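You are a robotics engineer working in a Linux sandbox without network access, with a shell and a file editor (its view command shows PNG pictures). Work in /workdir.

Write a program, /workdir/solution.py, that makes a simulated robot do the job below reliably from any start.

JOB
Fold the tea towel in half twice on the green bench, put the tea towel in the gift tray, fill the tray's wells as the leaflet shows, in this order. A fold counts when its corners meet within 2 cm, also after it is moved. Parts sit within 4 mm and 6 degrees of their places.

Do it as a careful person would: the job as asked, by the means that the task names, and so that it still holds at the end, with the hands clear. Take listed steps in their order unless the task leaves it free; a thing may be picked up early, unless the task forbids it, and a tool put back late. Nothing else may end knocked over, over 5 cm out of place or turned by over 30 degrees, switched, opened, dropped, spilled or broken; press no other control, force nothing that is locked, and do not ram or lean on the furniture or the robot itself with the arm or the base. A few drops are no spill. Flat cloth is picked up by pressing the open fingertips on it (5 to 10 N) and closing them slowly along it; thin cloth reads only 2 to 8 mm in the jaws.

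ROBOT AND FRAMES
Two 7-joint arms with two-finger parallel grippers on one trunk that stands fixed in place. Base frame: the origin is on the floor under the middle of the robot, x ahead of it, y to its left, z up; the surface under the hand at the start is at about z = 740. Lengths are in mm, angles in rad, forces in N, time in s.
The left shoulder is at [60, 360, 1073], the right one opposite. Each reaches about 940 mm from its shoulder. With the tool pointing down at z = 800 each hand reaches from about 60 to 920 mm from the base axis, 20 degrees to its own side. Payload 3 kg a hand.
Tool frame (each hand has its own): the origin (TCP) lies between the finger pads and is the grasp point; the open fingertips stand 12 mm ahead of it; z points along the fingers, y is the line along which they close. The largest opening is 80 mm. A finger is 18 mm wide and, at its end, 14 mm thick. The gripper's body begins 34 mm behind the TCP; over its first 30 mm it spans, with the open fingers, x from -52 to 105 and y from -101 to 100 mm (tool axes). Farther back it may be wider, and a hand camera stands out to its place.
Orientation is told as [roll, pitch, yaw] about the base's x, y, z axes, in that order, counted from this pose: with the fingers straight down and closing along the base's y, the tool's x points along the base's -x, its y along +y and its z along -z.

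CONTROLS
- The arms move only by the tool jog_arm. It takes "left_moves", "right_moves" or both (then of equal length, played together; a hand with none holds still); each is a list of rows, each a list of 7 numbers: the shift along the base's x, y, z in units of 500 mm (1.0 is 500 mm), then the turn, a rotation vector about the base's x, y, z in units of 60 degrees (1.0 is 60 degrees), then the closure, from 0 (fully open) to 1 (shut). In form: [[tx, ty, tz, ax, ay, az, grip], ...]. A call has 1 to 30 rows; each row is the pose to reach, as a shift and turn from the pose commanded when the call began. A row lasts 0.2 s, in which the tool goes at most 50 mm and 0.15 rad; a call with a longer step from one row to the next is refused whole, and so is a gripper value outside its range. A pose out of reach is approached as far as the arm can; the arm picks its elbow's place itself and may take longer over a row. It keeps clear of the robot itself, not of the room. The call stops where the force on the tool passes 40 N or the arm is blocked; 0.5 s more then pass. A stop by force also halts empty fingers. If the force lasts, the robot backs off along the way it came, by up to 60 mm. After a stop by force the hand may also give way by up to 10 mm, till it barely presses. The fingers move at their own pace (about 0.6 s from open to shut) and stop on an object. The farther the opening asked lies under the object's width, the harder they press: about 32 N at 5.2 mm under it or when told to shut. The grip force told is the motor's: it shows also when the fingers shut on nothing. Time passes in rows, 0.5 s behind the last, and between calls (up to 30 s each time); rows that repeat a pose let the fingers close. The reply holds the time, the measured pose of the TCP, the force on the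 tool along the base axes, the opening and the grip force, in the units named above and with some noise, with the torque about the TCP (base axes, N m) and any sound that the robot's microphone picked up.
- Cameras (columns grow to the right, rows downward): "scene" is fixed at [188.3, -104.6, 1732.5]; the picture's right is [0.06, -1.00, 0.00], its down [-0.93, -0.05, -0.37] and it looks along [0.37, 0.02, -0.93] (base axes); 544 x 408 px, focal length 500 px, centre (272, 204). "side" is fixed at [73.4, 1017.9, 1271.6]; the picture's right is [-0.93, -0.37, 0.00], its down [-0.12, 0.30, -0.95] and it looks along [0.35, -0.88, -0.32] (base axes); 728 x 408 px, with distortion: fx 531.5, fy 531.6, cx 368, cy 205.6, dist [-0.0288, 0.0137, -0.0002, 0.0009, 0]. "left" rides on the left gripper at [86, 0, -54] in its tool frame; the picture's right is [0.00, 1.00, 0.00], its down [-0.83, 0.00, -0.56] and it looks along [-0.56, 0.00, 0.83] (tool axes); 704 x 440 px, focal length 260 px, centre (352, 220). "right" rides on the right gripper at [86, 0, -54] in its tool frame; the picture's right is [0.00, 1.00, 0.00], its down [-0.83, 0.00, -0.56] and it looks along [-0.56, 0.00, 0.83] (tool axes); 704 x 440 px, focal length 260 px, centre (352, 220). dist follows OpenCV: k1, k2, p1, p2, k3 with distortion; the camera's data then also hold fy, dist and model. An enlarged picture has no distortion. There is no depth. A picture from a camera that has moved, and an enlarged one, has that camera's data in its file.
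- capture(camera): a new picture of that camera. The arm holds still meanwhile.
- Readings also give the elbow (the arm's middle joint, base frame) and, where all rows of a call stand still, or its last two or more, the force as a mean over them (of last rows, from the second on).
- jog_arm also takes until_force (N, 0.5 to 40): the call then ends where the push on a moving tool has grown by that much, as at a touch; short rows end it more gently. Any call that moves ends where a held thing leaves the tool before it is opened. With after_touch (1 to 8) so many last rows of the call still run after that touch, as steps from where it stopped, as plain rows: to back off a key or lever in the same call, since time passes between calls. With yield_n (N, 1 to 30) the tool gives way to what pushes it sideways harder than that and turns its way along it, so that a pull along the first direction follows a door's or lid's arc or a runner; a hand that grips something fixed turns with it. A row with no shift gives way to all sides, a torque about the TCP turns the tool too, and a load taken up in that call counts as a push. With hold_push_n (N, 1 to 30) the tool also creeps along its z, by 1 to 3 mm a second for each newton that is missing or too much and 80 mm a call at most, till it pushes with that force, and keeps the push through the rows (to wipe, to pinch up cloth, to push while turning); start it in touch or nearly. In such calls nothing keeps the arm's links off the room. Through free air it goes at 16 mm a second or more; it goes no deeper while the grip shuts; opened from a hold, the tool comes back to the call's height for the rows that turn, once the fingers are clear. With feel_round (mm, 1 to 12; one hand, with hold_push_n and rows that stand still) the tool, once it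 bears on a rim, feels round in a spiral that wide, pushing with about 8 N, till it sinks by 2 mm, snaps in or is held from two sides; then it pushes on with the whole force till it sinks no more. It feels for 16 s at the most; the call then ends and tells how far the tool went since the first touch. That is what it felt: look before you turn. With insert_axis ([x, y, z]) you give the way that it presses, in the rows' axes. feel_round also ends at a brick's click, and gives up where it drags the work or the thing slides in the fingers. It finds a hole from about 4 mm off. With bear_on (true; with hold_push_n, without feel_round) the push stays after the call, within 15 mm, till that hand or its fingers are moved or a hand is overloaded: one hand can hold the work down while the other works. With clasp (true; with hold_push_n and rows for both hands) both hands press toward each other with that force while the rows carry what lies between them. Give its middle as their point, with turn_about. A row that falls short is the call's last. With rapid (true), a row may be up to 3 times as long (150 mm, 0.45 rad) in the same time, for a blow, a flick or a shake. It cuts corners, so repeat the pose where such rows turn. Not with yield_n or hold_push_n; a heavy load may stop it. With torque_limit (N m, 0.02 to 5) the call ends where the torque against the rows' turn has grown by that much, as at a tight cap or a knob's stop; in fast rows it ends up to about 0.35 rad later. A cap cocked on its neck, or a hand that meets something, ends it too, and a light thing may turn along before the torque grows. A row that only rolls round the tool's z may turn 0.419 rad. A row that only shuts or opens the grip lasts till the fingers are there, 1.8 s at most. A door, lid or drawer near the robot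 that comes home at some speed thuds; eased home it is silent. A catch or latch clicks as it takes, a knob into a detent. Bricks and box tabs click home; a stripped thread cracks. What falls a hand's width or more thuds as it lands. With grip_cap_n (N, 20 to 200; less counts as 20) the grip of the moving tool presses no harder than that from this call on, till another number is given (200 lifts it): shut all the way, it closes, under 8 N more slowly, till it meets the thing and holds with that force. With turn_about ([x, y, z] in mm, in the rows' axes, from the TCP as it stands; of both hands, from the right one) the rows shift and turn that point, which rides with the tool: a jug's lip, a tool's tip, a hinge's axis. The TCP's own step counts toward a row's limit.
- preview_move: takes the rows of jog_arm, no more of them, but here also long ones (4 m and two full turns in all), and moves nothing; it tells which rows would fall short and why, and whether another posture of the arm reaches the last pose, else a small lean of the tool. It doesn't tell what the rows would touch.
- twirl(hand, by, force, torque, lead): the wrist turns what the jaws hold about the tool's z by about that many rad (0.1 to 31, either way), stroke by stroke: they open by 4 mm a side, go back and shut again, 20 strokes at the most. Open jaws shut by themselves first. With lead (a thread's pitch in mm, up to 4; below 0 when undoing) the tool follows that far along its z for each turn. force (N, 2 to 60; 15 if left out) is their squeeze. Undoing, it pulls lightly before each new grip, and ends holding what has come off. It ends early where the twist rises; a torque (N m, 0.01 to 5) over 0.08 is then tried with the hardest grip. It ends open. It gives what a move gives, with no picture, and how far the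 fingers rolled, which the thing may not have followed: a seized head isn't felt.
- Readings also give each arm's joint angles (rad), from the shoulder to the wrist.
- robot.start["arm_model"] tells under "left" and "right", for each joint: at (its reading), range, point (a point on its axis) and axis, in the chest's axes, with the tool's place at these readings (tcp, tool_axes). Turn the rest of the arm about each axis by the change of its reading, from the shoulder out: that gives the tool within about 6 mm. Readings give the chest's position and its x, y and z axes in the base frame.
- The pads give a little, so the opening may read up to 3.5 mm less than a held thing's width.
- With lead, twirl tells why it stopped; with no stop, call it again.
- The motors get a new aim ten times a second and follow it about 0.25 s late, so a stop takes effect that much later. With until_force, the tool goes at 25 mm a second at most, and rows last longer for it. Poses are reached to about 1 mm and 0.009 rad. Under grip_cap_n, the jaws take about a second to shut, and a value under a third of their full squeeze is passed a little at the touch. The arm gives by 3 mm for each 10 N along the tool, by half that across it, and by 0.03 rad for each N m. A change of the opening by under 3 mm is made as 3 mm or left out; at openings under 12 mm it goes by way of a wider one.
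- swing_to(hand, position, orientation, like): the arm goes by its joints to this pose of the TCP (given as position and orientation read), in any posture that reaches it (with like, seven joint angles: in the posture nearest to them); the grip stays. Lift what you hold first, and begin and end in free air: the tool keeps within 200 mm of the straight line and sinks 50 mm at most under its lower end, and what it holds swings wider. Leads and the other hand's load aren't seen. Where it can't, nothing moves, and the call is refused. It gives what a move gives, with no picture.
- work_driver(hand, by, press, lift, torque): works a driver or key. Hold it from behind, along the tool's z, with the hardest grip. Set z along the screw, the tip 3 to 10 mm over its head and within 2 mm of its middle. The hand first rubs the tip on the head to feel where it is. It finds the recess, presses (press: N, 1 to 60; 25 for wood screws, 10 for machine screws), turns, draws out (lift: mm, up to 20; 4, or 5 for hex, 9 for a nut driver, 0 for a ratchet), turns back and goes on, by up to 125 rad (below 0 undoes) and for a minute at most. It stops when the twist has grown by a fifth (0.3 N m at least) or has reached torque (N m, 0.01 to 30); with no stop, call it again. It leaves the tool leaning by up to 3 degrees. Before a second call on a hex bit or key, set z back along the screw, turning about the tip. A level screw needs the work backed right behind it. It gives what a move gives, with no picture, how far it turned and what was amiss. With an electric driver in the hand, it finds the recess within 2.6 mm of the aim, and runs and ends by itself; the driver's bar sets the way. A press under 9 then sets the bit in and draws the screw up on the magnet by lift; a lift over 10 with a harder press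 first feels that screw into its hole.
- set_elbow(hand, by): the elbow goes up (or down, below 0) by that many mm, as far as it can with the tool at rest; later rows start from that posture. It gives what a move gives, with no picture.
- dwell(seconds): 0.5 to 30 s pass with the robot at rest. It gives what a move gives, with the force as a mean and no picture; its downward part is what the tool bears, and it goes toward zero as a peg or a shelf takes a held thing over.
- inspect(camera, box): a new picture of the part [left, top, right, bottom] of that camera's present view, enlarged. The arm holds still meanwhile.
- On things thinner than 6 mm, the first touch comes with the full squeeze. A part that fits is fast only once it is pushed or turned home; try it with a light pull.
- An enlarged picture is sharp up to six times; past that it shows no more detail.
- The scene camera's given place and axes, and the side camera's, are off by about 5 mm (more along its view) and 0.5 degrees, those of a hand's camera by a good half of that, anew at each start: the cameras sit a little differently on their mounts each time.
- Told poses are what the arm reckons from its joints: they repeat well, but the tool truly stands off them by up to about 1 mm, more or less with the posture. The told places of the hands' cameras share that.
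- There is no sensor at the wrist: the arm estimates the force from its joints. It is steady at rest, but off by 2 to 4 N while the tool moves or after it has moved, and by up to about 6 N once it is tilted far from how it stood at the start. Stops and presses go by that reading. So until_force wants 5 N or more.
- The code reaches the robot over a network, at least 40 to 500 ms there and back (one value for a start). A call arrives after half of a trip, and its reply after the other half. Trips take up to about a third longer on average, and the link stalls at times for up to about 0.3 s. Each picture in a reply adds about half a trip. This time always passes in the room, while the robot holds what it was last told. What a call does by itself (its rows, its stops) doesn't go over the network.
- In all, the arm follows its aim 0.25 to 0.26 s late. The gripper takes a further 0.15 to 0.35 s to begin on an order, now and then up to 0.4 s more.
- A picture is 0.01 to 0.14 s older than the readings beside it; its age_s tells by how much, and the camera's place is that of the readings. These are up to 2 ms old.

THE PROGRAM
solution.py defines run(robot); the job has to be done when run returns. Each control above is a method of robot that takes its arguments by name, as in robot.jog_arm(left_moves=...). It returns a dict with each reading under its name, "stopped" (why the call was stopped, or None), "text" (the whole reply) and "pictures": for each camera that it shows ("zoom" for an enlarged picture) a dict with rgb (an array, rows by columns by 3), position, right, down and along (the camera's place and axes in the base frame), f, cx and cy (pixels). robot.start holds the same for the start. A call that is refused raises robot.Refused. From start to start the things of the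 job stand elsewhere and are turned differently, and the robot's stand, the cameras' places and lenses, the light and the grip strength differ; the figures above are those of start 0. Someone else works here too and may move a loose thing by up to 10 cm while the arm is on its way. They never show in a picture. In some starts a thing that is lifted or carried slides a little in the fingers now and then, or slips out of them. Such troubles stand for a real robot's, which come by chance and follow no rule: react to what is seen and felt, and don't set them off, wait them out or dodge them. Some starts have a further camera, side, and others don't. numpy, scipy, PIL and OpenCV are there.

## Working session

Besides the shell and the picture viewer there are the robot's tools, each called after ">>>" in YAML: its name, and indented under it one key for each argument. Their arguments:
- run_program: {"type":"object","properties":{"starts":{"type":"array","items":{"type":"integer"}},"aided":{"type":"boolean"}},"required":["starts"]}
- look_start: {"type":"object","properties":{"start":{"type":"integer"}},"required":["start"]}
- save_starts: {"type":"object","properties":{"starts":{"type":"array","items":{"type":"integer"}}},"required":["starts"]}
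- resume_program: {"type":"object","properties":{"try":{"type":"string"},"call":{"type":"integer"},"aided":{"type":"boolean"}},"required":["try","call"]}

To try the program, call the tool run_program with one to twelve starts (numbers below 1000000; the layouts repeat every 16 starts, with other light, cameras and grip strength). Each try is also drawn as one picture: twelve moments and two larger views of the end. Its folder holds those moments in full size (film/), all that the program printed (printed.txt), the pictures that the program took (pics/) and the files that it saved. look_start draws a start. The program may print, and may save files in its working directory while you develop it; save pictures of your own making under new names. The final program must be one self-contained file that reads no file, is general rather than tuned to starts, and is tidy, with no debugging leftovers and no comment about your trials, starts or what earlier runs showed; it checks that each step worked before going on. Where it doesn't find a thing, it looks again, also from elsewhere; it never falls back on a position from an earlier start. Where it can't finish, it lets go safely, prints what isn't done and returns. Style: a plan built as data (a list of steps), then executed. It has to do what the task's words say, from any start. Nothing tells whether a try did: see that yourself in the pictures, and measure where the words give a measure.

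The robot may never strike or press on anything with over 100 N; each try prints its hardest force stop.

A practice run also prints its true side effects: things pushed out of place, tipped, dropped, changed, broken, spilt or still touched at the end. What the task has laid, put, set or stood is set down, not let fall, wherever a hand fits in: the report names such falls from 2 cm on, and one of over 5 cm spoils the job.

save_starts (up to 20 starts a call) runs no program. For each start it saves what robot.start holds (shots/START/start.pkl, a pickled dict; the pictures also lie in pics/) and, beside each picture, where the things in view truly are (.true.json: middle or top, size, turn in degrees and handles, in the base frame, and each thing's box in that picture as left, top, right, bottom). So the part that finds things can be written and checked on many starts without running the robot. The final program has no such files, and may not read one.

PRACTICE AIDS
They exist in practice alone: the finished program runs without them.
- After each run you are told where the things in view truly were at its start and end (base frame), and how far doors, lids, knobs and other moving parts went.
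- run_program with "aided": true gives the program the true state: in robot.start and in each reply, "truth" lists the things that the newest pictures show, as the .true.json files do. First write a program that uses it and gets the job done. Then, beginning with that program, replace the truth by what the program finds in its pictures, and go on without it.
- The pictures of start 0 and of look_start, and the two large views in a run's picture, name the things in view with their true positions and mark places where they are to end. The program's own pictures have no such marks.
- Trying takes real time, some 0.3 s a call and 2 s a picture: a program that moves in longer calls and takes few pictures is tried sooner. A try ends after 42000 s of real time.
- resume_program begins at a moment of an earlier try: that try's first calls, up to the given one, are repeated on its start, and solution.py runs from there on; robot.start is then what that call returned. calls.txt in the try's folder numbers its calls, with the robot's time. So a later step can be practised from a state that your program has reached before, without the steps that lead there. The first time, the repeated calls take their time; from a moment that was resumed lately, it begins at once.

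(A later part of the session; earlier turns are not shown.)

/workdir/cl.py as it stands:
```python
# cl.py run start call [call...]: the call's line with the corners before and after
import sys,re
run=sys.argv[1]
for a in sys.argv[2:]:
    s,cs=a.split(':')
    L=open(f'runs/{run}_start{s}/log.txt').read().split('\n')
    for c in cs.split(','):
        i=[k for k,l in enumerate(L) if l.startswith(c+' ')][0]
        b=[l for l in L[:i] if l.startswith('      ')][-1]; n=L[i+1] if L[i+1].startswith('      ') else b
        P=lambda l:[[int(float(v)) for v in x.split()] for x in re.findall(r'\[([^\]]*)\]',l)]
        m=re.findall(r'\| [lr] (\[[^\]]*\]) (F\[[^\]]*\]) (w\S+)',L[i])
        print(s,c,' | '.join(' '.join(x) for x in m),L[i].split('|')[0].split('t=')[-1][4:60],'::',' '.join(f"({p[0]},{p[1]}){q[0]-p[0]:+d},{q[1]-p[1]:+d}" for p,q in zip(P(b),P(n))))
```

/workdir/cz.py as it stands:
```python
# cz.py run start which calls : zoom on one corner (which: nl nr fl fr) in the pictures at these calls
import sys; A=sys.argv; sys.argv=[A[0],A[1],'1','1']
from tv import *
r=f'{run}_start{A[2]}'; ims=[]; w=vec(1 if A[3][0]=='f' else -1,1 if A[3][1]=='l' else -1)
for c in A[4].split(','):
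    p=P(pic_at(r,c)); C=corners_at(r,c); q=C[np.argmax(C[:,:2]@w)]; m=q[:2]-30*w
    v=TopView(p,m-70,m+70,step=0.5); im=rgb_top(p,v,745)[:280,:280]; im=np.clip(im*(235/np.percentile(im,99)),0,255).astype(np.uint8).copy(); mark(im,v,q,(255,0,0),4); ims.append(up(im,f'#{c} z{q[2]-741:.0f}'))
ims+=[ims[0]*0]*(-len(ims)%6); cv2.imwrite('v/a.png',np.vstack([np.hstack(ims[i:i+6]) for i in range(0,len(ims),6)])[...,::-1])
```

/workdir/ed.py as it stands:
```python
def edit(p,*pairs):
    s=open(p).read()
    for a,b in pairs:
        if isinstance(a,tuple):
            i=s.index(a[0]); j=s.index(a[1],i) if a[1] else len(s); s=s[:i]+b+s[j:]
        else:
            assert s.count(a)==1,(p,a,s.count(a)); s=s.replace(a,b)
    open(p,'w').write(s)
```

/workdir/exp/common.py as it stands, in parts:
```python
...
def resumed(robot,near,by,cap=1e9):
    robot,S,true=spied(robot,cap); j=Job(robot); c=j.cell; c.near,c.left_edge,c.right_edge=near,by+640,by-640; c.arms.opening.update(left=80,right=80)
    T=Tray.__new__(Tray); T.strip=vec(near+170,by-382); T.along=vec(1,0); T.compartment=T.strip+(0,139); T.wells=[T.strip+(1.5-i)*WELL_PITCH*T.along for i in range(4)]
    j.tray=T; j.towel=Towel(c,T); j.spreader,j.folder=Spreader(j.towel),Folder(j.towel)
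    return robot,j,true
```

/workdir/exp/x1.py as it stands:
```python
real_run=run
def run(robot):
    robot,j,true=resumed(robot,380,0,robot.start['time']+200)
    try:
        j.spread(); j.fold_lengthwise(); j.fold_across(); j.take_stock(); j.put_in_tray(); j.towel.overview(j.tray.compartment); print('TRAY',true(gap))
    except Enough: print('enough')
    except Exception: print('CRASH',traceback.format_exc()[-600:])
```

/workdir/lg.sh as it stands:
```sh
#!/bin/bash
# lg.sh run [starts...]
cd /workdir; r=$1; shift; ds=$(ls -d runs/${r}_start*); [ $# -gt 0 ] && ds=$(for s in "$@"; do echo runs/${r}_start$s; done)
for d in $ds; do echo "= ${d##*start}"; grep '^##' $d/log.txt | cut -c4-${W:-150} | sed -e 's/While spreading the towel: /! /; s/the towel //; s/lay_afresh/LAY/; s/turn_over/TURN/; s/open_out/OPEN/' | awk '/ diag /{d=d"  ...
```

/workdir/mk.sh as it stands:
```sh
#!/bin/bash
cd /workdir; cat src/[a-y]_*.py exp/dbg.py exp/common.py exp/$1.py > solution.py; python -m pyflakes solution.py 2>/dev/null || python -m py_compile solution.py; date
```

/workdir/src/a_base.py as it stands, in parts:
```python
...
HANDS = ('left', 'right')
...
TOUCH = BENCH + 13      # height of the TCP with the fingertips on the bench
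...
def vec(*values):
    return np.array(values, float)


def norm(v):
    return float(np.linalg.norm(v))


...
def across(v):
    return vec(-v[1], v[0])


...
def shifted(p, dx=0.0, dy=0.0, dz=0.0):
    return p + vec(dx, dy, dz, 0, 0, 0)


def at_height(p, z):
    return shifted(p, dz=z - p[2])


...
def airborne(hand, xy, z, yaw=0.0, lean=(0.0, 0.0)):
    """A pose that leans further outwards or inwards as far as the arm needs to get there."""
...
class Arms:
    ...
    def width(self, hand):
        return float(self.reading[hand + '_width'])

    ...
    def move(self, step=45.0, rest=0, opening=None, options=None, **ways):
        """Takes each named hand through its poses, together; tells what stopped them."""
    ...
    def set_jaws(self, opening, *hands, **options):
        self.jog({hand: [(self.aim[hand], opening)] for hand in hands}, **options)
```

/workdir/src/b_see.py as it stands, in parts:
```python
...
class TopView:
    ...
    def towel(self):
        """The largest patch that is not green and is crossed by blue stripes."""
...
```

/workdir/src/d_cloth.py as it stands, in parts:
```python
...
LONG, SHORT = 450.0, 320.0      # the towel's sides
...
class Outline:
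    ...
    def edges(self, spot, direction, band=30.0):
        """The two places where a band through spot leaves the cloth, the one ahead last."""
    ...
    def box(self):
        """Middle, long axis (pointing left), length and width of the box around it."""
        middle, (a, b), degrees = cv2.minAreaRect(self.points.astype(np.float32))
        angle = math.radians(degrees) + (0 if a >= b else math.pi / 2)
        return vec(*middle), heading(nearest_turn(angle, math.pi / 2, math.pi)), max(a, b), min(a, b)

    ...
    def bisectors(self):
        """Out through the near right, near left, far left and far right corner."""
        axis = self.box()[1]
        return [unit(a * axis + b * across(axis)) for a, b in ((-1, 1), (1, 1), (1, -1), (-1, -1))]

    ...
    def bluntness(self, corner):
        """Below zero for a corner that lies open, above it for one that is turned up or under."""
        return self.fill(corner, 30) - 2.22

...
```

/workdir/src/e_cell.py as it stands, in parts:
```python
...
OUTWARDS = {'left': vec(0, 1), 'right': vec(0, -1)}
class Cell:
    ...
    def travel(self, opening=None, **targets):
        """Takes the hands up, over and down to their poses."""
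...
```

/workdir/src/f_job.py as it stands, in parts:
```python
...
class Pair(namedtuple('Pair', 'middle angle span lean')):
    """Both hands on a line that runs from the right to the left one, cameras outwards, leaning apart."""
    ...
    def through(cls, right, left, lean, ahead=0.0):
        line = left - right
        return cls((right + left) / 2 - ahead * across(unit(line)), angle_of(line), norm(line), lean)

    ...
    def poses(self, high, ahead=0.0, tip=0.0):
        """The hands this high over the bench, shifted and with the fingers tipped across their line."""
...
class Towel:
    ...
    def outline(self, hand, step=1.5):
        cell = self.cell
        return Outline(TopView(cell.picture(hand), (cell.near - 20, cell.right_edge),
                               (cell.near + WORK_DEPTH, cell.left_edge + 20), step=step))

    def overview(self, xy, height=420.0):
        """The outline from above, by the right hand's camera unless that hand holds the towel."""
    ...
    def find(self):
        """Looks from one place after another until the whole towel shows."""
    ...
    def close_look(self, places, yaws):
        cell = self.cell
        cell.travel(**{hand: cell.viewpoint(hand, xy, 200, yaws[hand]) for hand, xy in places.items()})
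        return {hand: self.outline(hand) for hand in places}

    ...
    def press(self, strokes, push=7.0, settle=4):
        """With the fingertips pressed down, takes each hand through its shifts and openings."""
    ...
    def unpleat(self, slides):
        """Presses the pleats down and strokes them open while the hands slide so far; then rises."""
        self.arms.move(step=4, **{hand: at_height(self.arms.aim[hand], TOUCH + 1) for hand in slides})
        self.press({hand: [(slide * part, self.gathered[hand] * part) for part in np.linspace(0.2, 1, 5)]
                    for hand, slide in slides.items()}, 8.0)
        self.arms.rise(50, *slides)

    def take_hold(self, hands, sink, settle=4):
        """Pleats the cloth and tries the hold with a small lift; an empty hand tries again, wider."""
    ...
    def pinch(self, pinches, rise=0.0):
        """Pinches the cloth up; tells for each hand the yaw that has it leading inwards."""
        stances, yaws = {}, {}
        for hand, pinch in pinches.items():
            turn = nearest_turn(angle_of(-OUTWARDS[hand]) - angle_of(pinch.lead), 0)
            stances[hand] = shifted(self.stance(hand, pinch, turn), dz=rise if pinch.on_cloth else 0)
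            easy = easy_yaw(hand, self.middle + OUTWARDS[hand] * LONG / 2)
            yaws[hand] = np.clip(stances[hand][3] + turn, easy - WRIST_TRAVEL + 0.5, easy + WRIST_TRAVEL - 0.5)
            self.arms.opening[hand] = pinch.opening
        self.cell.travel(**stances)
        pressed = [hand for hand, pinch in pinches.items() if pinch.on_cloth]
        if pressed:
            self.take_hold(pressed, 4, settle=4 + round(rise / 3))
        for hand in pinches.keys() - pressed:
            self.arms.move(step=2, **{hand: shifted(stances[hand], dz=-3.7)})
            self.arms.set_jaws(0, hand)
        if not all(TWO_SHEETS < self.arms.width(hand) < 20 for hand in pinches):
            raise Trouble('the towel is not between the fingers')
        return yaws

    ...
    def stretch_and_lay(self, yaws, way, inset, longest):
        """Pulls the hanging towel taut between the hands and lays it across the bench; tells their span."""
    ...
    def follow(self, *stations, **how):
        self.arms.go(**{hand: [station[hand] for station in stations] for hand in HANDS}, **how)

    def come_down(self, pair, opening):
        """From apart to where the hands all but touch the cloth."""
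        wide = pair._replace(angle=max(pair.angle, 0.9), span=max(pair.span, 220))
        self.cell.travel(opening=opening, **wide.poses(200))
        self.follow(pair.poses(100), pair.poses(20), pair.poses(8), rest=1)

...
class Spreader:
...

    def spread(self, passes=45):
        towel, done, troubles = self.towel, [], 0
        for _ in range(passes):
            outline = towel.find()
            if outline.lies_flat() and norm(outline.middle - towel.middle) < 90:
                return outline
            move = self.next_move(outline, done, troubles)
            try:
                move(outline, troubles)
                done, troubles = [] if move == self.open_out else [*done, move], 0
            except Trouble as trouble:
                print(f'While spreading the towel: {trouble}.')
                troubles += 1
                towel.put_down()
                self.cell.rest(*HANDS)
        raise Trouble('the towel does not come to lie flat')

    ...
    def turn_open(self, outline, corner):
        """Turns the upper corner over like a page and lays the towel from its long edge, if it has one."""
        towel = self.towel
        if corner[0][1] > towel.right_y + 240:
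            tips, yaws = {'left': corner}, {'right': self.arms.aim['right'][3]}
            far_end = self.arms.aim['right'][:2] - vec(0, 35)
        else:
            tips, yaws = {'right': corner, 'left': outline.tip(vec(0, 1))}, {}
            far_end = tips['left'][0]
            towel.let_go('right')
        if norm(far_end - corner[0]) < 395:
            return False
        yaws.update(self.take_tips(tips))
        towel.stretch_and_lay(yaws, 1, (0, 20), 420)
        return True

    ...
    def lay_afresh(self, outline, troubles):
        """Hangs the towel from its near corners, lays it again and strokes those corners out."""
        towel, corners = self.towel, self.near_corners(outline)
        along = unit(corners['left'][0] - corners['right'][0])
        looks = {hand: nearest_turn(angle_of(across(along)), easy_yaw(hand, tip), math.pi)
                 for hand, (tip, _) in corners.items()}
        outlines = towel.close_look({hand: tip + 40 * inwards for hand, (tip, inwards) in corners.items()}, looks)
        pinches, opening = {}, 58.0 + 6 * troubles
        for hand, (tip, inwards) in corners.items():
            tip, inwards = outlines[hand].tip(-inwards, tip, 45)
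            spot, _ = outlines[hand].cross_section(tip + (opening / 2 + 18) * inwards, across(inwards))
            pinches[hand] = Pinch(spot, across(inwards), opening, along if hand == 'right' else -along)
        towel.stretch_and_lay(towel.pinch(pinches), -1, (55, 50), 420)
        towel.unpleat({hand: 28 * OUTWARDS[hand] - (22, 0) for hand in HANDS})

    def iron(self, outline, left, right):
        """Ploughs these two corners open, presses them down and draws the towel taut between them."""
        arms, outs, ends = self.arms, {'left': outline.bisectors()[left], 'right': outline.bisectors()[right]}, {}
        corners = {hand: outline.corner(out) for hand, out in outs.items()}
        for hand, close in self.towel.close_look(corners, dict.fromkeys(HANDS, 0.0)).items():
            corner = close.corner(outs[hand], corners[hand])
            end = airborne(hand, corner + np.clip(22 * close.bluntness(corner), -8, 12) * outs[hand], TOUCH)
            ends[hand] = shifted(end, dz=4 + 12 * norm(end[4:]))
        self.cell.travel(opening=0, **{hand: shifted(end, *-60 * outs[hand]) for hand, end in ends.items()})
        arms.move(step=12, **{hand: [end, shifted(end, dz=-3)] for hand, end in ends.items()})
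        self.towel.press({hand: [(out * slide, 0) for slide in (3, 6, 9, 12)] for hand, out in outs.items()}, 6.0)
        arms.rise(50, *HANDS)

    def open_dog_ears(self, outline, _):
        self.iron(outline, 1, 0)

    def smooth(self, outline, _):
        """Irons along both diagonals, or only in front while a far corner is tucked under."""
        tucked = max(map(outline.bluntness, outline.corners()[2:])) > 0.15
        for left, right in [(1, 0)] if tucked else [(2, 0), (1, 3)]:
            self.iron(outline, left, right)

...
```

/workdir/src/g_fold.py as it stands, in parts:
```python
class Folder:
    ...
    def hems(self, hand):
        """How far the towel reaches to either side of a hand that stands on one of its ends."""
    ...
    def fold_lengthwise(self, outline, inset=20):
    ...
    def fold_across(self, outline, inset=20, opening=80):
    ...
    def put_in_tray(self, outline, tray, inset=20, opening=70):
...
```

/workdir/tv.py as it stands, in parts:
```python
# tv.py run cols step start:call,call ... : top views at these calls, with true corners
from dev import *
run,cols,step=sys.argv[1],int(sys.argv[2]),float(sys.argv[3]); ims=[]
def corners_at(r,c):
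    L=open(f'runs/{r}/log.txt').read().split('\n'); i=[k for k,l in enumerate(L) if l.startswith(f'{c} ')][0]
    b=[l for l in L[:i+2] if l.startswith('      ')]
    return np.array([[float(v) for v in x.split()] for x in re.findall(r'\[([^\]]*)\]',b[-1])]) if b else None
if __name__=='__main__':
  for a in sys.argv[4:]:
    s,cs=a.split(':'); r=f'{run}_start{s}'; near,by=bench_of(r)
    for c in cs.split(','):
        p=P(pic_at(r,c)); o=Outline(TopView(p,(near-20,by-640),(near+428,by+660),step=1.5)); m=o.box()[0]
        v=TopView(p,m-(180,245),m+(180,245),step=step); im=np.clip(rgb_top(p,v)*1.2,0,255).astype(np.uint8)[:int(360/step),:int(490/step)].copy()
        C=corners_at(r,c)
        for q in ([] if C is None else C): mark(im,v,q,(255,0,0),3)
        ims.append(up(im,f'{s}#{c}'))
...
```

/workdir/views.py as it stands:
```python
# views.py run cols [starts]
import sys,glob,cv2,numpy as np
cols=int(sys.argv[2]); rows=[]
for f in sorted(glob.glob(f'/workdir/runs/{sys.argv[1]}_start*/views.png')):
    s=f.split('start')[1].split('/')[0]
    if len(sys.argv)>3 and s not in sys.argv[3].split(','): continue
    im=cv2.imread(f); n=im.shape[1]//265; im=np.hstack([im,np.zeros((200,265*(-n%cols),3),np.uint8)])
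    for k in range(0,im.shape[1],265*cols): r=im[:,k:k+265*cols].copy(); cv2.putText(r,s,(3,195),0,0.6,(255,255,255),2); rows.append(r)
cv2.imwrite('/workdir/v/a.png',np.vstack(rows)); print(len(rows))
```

View /workdir/v/a.png

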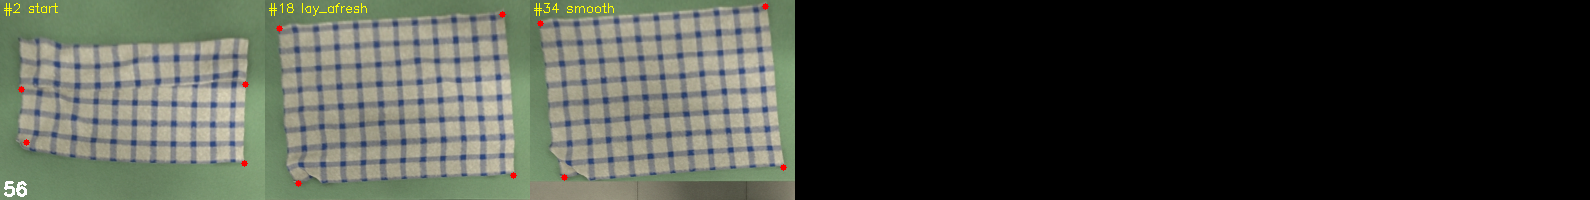

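```bash
cd /workdir && python cl.py 070 56:13,14,15,22,23,24,25,29,30,31,32 | cut -c1-200; python cz.py 070 56 nl 18,27,34
```

```text
56 13 [475 456 762] F[2 0 1] w2.7 | [474 89 762] F[1 2 1] w3.0   :: (778,503)-54,+14 (760,480)-310,-21 (753,72)-317,-5 (838,72)-94,-9
56 14 [475 456 755] F[0 0 4] w2.7 | [474 89 755] F[3 1 3] w3.0   :: (724,517)-1,+0 (450,459)+0,-4 (436,67)-1,+3 (744,63)+0,+0
56 15 [454 482 754] F[2 -4 6] w57.8 | [452 63 754] F[2 5 6] w58.1   :: (723,517)-9,-14 (450,455)-45,+17 (435,70)-14,-35 (744,63)-1,-6
56 22 [666 451 757] F[0 -1 0] w0.0 | [468 84 756] F[3 1 3] w0.0   :: (714,503)+0,+0 (405,465)+0,+0 (420,35)+0,+0 (743,57)+0,+0
56 23 [706 496 754] F[0 -1 2] w0.0 | [429 39 754] F[2 0 4] w0.0   :: (714,503)-1,+0 (405,465)+0,+0 (420,35)-1,-2 (743,57)+0,+0
56 24 [714 505 753] F[-3 -2 7] w0.0 | [422 31 754] F[2 3 7] w0.0   :: (713,503)+9,+9 (405,465)+2,-1 (419,33)-7,-7 (743,57)-5,-1
56 25 [713 505 800] F[-0 0 -2] w0.0 | [421 30 802] F[2 2 1] w0.0   :: (722,512)-2,-3 (407,464)-1,+0 (412,26)+4,+6 (738,56)+0,+1
56 29 [450 436 755] F[-0 0 1] w0.0 | [687 102 758] F[2 1 1] w0.0   :: (720,509)+0,+0 (406,464)+0,+3 (416,32)+0,+0 (738,57)+0,+0
56 30 [405 476 754] F[-0 -1 8] w0.0 | [732 62 756] F[0 0 2] w0.0   :: (720,509)-22,+22 (406,467)-20,+21 (416,32)-11,+15 (738,57)-10,+22
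56 31 [396 483 755] F[3 -2 7] w0.0 | [740 56 755] F[-4 2 8] w0.0   :: (698,531)-9,+9 (386,488)-9,+8 (405,47)-5,+7 (728,79)-6,+10
56 32 [396 484 803] F[2 -0 0] w0.0 | [742 54 804] F[3 2 -1] w0.0   :: (689,540)-1,+1 (377,496)+3,-4 (400,54)-1,+1 (722,89)+0,+1
```

View /workdir/v/a.png

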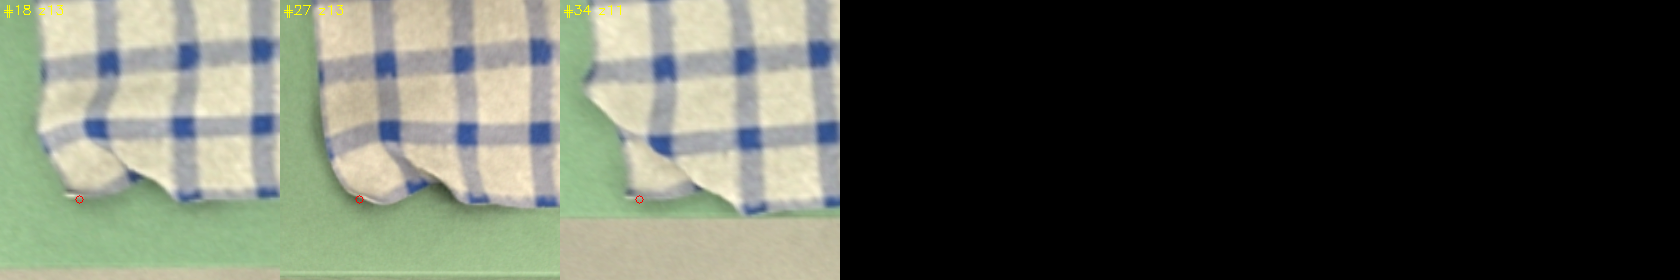

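```bash
cd /workdir && python - <<'E'
from ed import edit
edit('src/f_job.py',(("        arms, outs, ends = self.arms, {'left'","        self.towel.press({hand: [(out * slide"),'''        arms, outs, glides = self.arms, {'left': outline.bisectors()[left], 'right': outline.bisectors()[right]}, {}
        corners = {hand: outline.corner(out) for hand, out in outs.items()}
        for hand, close in self.towel.close_look(corners, dict.fromkeys(HANDS, 0.0)).items():
            corner = close.corner(outs[hand], corners[hand])
            run_up, beyond = (60, 12) if close.bluntness(corner) > 0.1 else (20, -8)
            end = airborne(hand, corner + beyond * outs[hand], TOUCH)
            glides[hand] = [shifted(end, *-back * outs[hand], high + 12 * norm(end[4:]))
                            for back, high in ((run_up, 11), (14, 9), (0, 3), (0, 1))]
        self.cell.travel(opening=0, **{hand: glide[0] for hand, glide in glides.items()})
        arms.move(step=8, **glides)
'''),
("towel.stretch_and_lay(yaws, 1, (0, 20), 420)\n","towel.stretch_and_lay(yaws, 1, (-10, 40), 420)\n        towel.unpleat({hand: 24 * OUTWARDS[hand] + (16, 0) for hand in HANDS})\n"),
("at_height(self.arms.aim[hand], TOUCH + 1) for hand in slides}","at_height(aims[hand], TOUCH + 1 + 12 * norm(aims[hand][4:])) for hand in slides}"),
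('''slide so far; then rises."""
''','''slide so far; then rises."""
        aims = self.arms.aim
'''),
("            self.arms.set_jaws(0, hand)\n        if not all","            self.arms.set_jaws(0, hand)\n            self.gathered[hand] = 45.0\n        if not all"),
("-1, (55, 50), 420","-1, (62, 50), 420"),
("def spread(self, passes=45):\n        towel, done, troubles = self.towel, [], 0","def spread(self, passes=45, done=()):\n        towel, done, troubles = self.towel, list(done), 0"))
E
sed -i 's/j.spread();/j.outline=j.spreader.spread(done=[j.spreader.turn_over]);/' exp/x1.py; ./mk.sh m1 && python mock.py "[(510,330,300,430,0)]*7+[(510,330,324,455,0)]" | tail -5; ./mk.sh x1
```

```text
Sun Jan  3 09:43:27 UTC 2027
mock ok 258.50000000000006
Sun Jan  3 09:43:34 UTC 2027
```

>>> resume_program:
  try: "067_start56"
  call: 212
  aided: true

```text
start 56: the program ran to its end; ended at 731 s after 97 calls; force stops 0; side effects: none; picture: runs/071_start56/film.png
truly, at the start (base frame, mm): tea towel middle [589.0, 253.0, 759.0], its own corners [[551.0, 177.0, 741.0], [627.0, 156.0, 741.0], [574.0, 331.0, 741.0], [508.0, 360.0, 741.0]], 26% lying open; green bench top [745.0, 0.0, 740.0], turned 90.0 degrees; gift tray top [550.0, -243.0, 744.0], turned 90.0 degrees; copper cup middle [661.0, -60.0, 770.0], turned 137.0 degrees; copper cup middle [758.0, -225.0, 770.0], turned -139.0 degrees; tea tin middle [805.0, -10.0, 775.0], turned 116.0 degrees; pocket flask middle [778.0, -418.0, 820.0], turned 134.0 degrees; gift tray middle [550.0, -280.0, 757.0], turned -90.0 degrees; gift leaflet middle [988.0, -21.0, 873.0], turned -88.0 degrees
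truly, at the end (base frame, mm): tea towel middle [597.0, 262.0, 742.0], its own corners [[623.0, 492.0, 748.0], [485.0, 464.0, 757.0], [466.0, 33.0, 748.0], [624.0, 39.0, 743.0]], 73% lying open; green bench top [745.0, 0.0, 740.0], turned 90.0 degrees; gift tray top [550.0, -243.0, 744.0], turned 90.0 degrees; copper cup middle [560.0, -566.0, 770.0], turned 139.0 degrees; copper cup middle [758.0, -225.0, 770.0], turned -139.0 degrees; tea tin middle [650.0, -567.0, 775.0], turned 118.0 degrees; pocket flask middle [440.0, -567.0, 820.0], turned 133.0 degrees
```

```bash
cd /workdir && ./lg.sh 071 && python views.py 071 6
```

```text
= 56
#2 start 461x254 a74 k2.7 N12 F2 R161 L213 z[1,15,3,3] 
#11 open_dog_ears 464x253 a75 k2.1 N-3 F1 R159 L199 z[3,15,3,4] 
#27 LAY 462x331 a101 k2.8 N33 F-2 R-2 L26 z[6,8,7,0]  g[58,58] p[1.9,2.7]
#43 smooth 463x331 a101 k3.3 N32 F-4 R-5 L27 z[5,8,7,0] 
#55 TURN 471x250 a76 k2.0 N-5 F15 R153 L173 z[2,0,8,19]  g[54,54] p[2.7,2.7]
#76 LAY 463x329 a103 k2.9 N-3 F30 R6 L24 z[0,5,1,0]  g[58,68] p[2.7,3.0]
#85 smooth 463x330 a104 k2.9 N-6 F28 R-2 L21 z[0,4,1,0] 
#97 TURN 465x255 a79 k2.9 N19 F-3 R162 L179 z[7,16,2,7]  g[54,54] p[2.7,2.7]
#97 enough
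2
```

View /workdir/v/a.png

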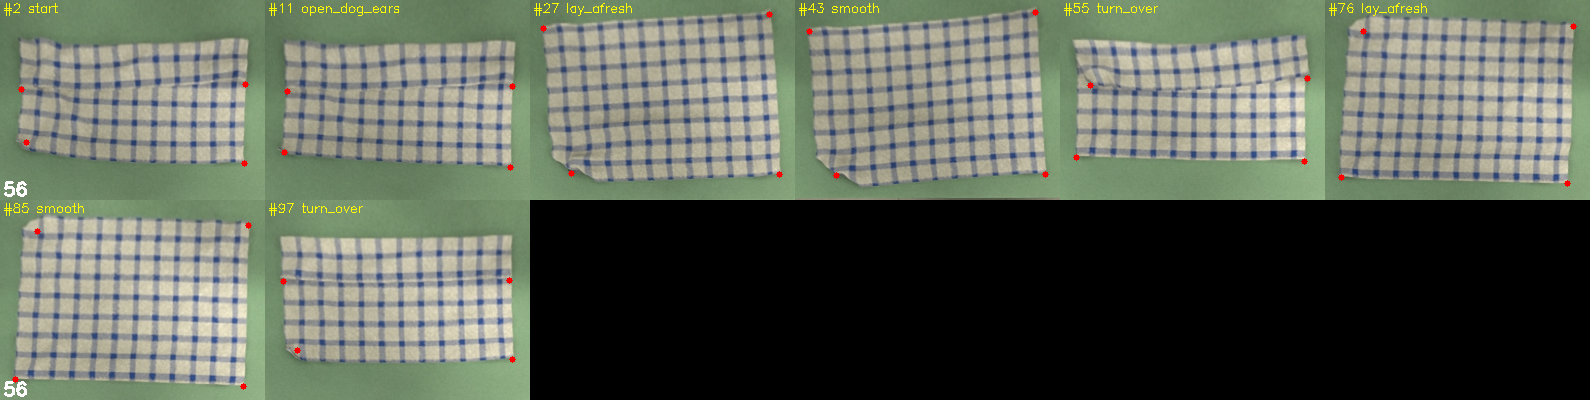

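```bash
cd /workdir && cat > exp/x3.py <<'E'
def lay2(self, outline, troubles, flap=38, opening=46, inset=30):
    towel, (middle, axis, length, _) = self.towel, outline.box()
    spots = []
    for out in -axis, axis:
        on_line = outline.edges(middle + out * (length / 2 - 50), across(axis))[1] - flap * across(axis)
        spots.append(outline.edges(on_line, out)[1] - inset * out)
    pair = Pair.through(*spots, 0)
    towel.come_down(pair, opening)
    towel.take_hold(HANDS, 7)
    body = SHORT - flap - opening / 2
    end = Pair(vec(towel.hems[-1] + flap + opening / 2 + 8, towel.middle[1]), math.pi / 2, pair.span, 0)
    towel.follow(pair.poses(body + 40), end.poses(body + 40, body + 45), step=35, rest=3, within=25)
    print(' pleats',[self.arms.width(h) for h in HANDS])
    towel.follow(end.poses(body - 20, body), end.poses(body / 2 - 18, body / 2), end.poses(24, 15), end.poses(14, 0), step=30)
    towel.unpleat({hand: 3 * OUTWARDS[hand] - (opening / 2 + 4, 0) for hand in HANDS})
def run(robot):
    robot,j,true=resumed(robot,380,0); S=j.spreader; T=j.towel
    try:
        S.open_dog_ears(T.find(),0); lay2(S,T.find(),0); S.smooth(T.find(),0); j.outline=T.find()
        j.fold_lengthwise(); j.fold_across(); j.folder.put_in_tray(j.outline,j.tray); T.overview(j.tray.compartment); print('TRAY',true(gap))
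    except Exception: print('CRASH',traceback.format_exc()[-140:])
E
./mk.sh x3
```

```text
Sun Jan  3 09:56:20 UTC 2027
```

>>> resume_program:
  try: "067_start56"
  call: 212
  aided: true

```text
start 56: the program ran to its end; ended at 673 s after 67 calls; force stops 0; side effects: none; picture: runs/072_start56/film.png
truly, at the start (base frame, mm): tea towel middle [589.0, 253.0, 759.0], its own corners [[551.0, 177.0, 741.0], [627.0, 156.0, 741.0], [574.0, 331.0, 741.0], [508.0, 360.0, 741.0]], 26% lying open; green bench top [745.0, 0.0, 740.0], turned 90.0 degrees; gift tray top [550.0, -243.0, 744.0], turned 90.0 degrees; copper cup middle [661.0, -60.0, 770.0], turned 137.0 degrees; copper cup middle [758.0, -225.0, 770.0], turned -139.0 degrees; tea tin middle [805.0, -10.0, 775.0], turned 116.0 degrees; pocket flask middle [778.0, -418.0, 820.0], turned 134.0 degrees; gift tray middle [550.0, -280.0, 757.0], turned -90.0 degrees; gift leaflet middle [988.0, -21.0, 873.0], turned -88.0 degrees
truly, at the end (base frame, mm): tea towel middle [532.0, 58.0, 745.0], its own corners [[646.0, 120.0, 741.0], [633.0, 97.0, 745.0], [648.0, 125.0, 742.0], [628.0, 158.0, 748.0]], 29% lying open; green bench top [745.0, 0.0, 740.0], turned 90.0 degrees; gift tray top [550.0, -243.0, 744.0], turned 90.0 degrees; copper cup middle [560.0, -566.0, 770.0], turned 139.0 degrees; copper cup middle [758.0, -225.0, 770.0], turned -139.0 degrees; tea tin middle [650.0, -567.0, 775.0], turned 118.0 degrees; pocket flask middle [440.0, -567.0, 820.0], turned 133.0 degrees
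```

```bash
cd /workdir && W=190 ./lg.sh 072 && python views.py 072 6
```

```text
= 56
#2 start 461x254 a74 k2.7 N12 F2 R161 L213 z[1,15,3,3] 
#11 open_dog_ears 467x252 a76 k2.0 N-2 F1 R158 L200 z[3,15,4,4] 
#23 open_dog_ears 462x333 a105 k2.1 N-3 F-1 R2 L4 z[1,13,8,0] FLAT g[46,46] p[2.7,2.7]
#39 smooth 465x333 a105 k2.0 N-6 F-6 R-6 L-2 z[4,11,6,0] FLAT
#47 {'left': ([155. , 171.5]), 'right': ([174. , 164.5])} [[14.5 18.8] [18.5 12.5]]
#54 first fold [471. 167.] GAPS 21 36 [12,15,9] [0,0,0] p[2.7,2.3]
#67 second fold [236. 200.] GAP 61 [[7,-5,1],[9,0,2],[-6,-28,5],[-11,33,8]] p[4.6,3.4]
#67 CRASH er {fold} measures {seen[0]:.0f} by {seen[1]:.0f} mm')<run_path>.Trouble: after the second fold the towel measures 236 by 200 mm
1
```

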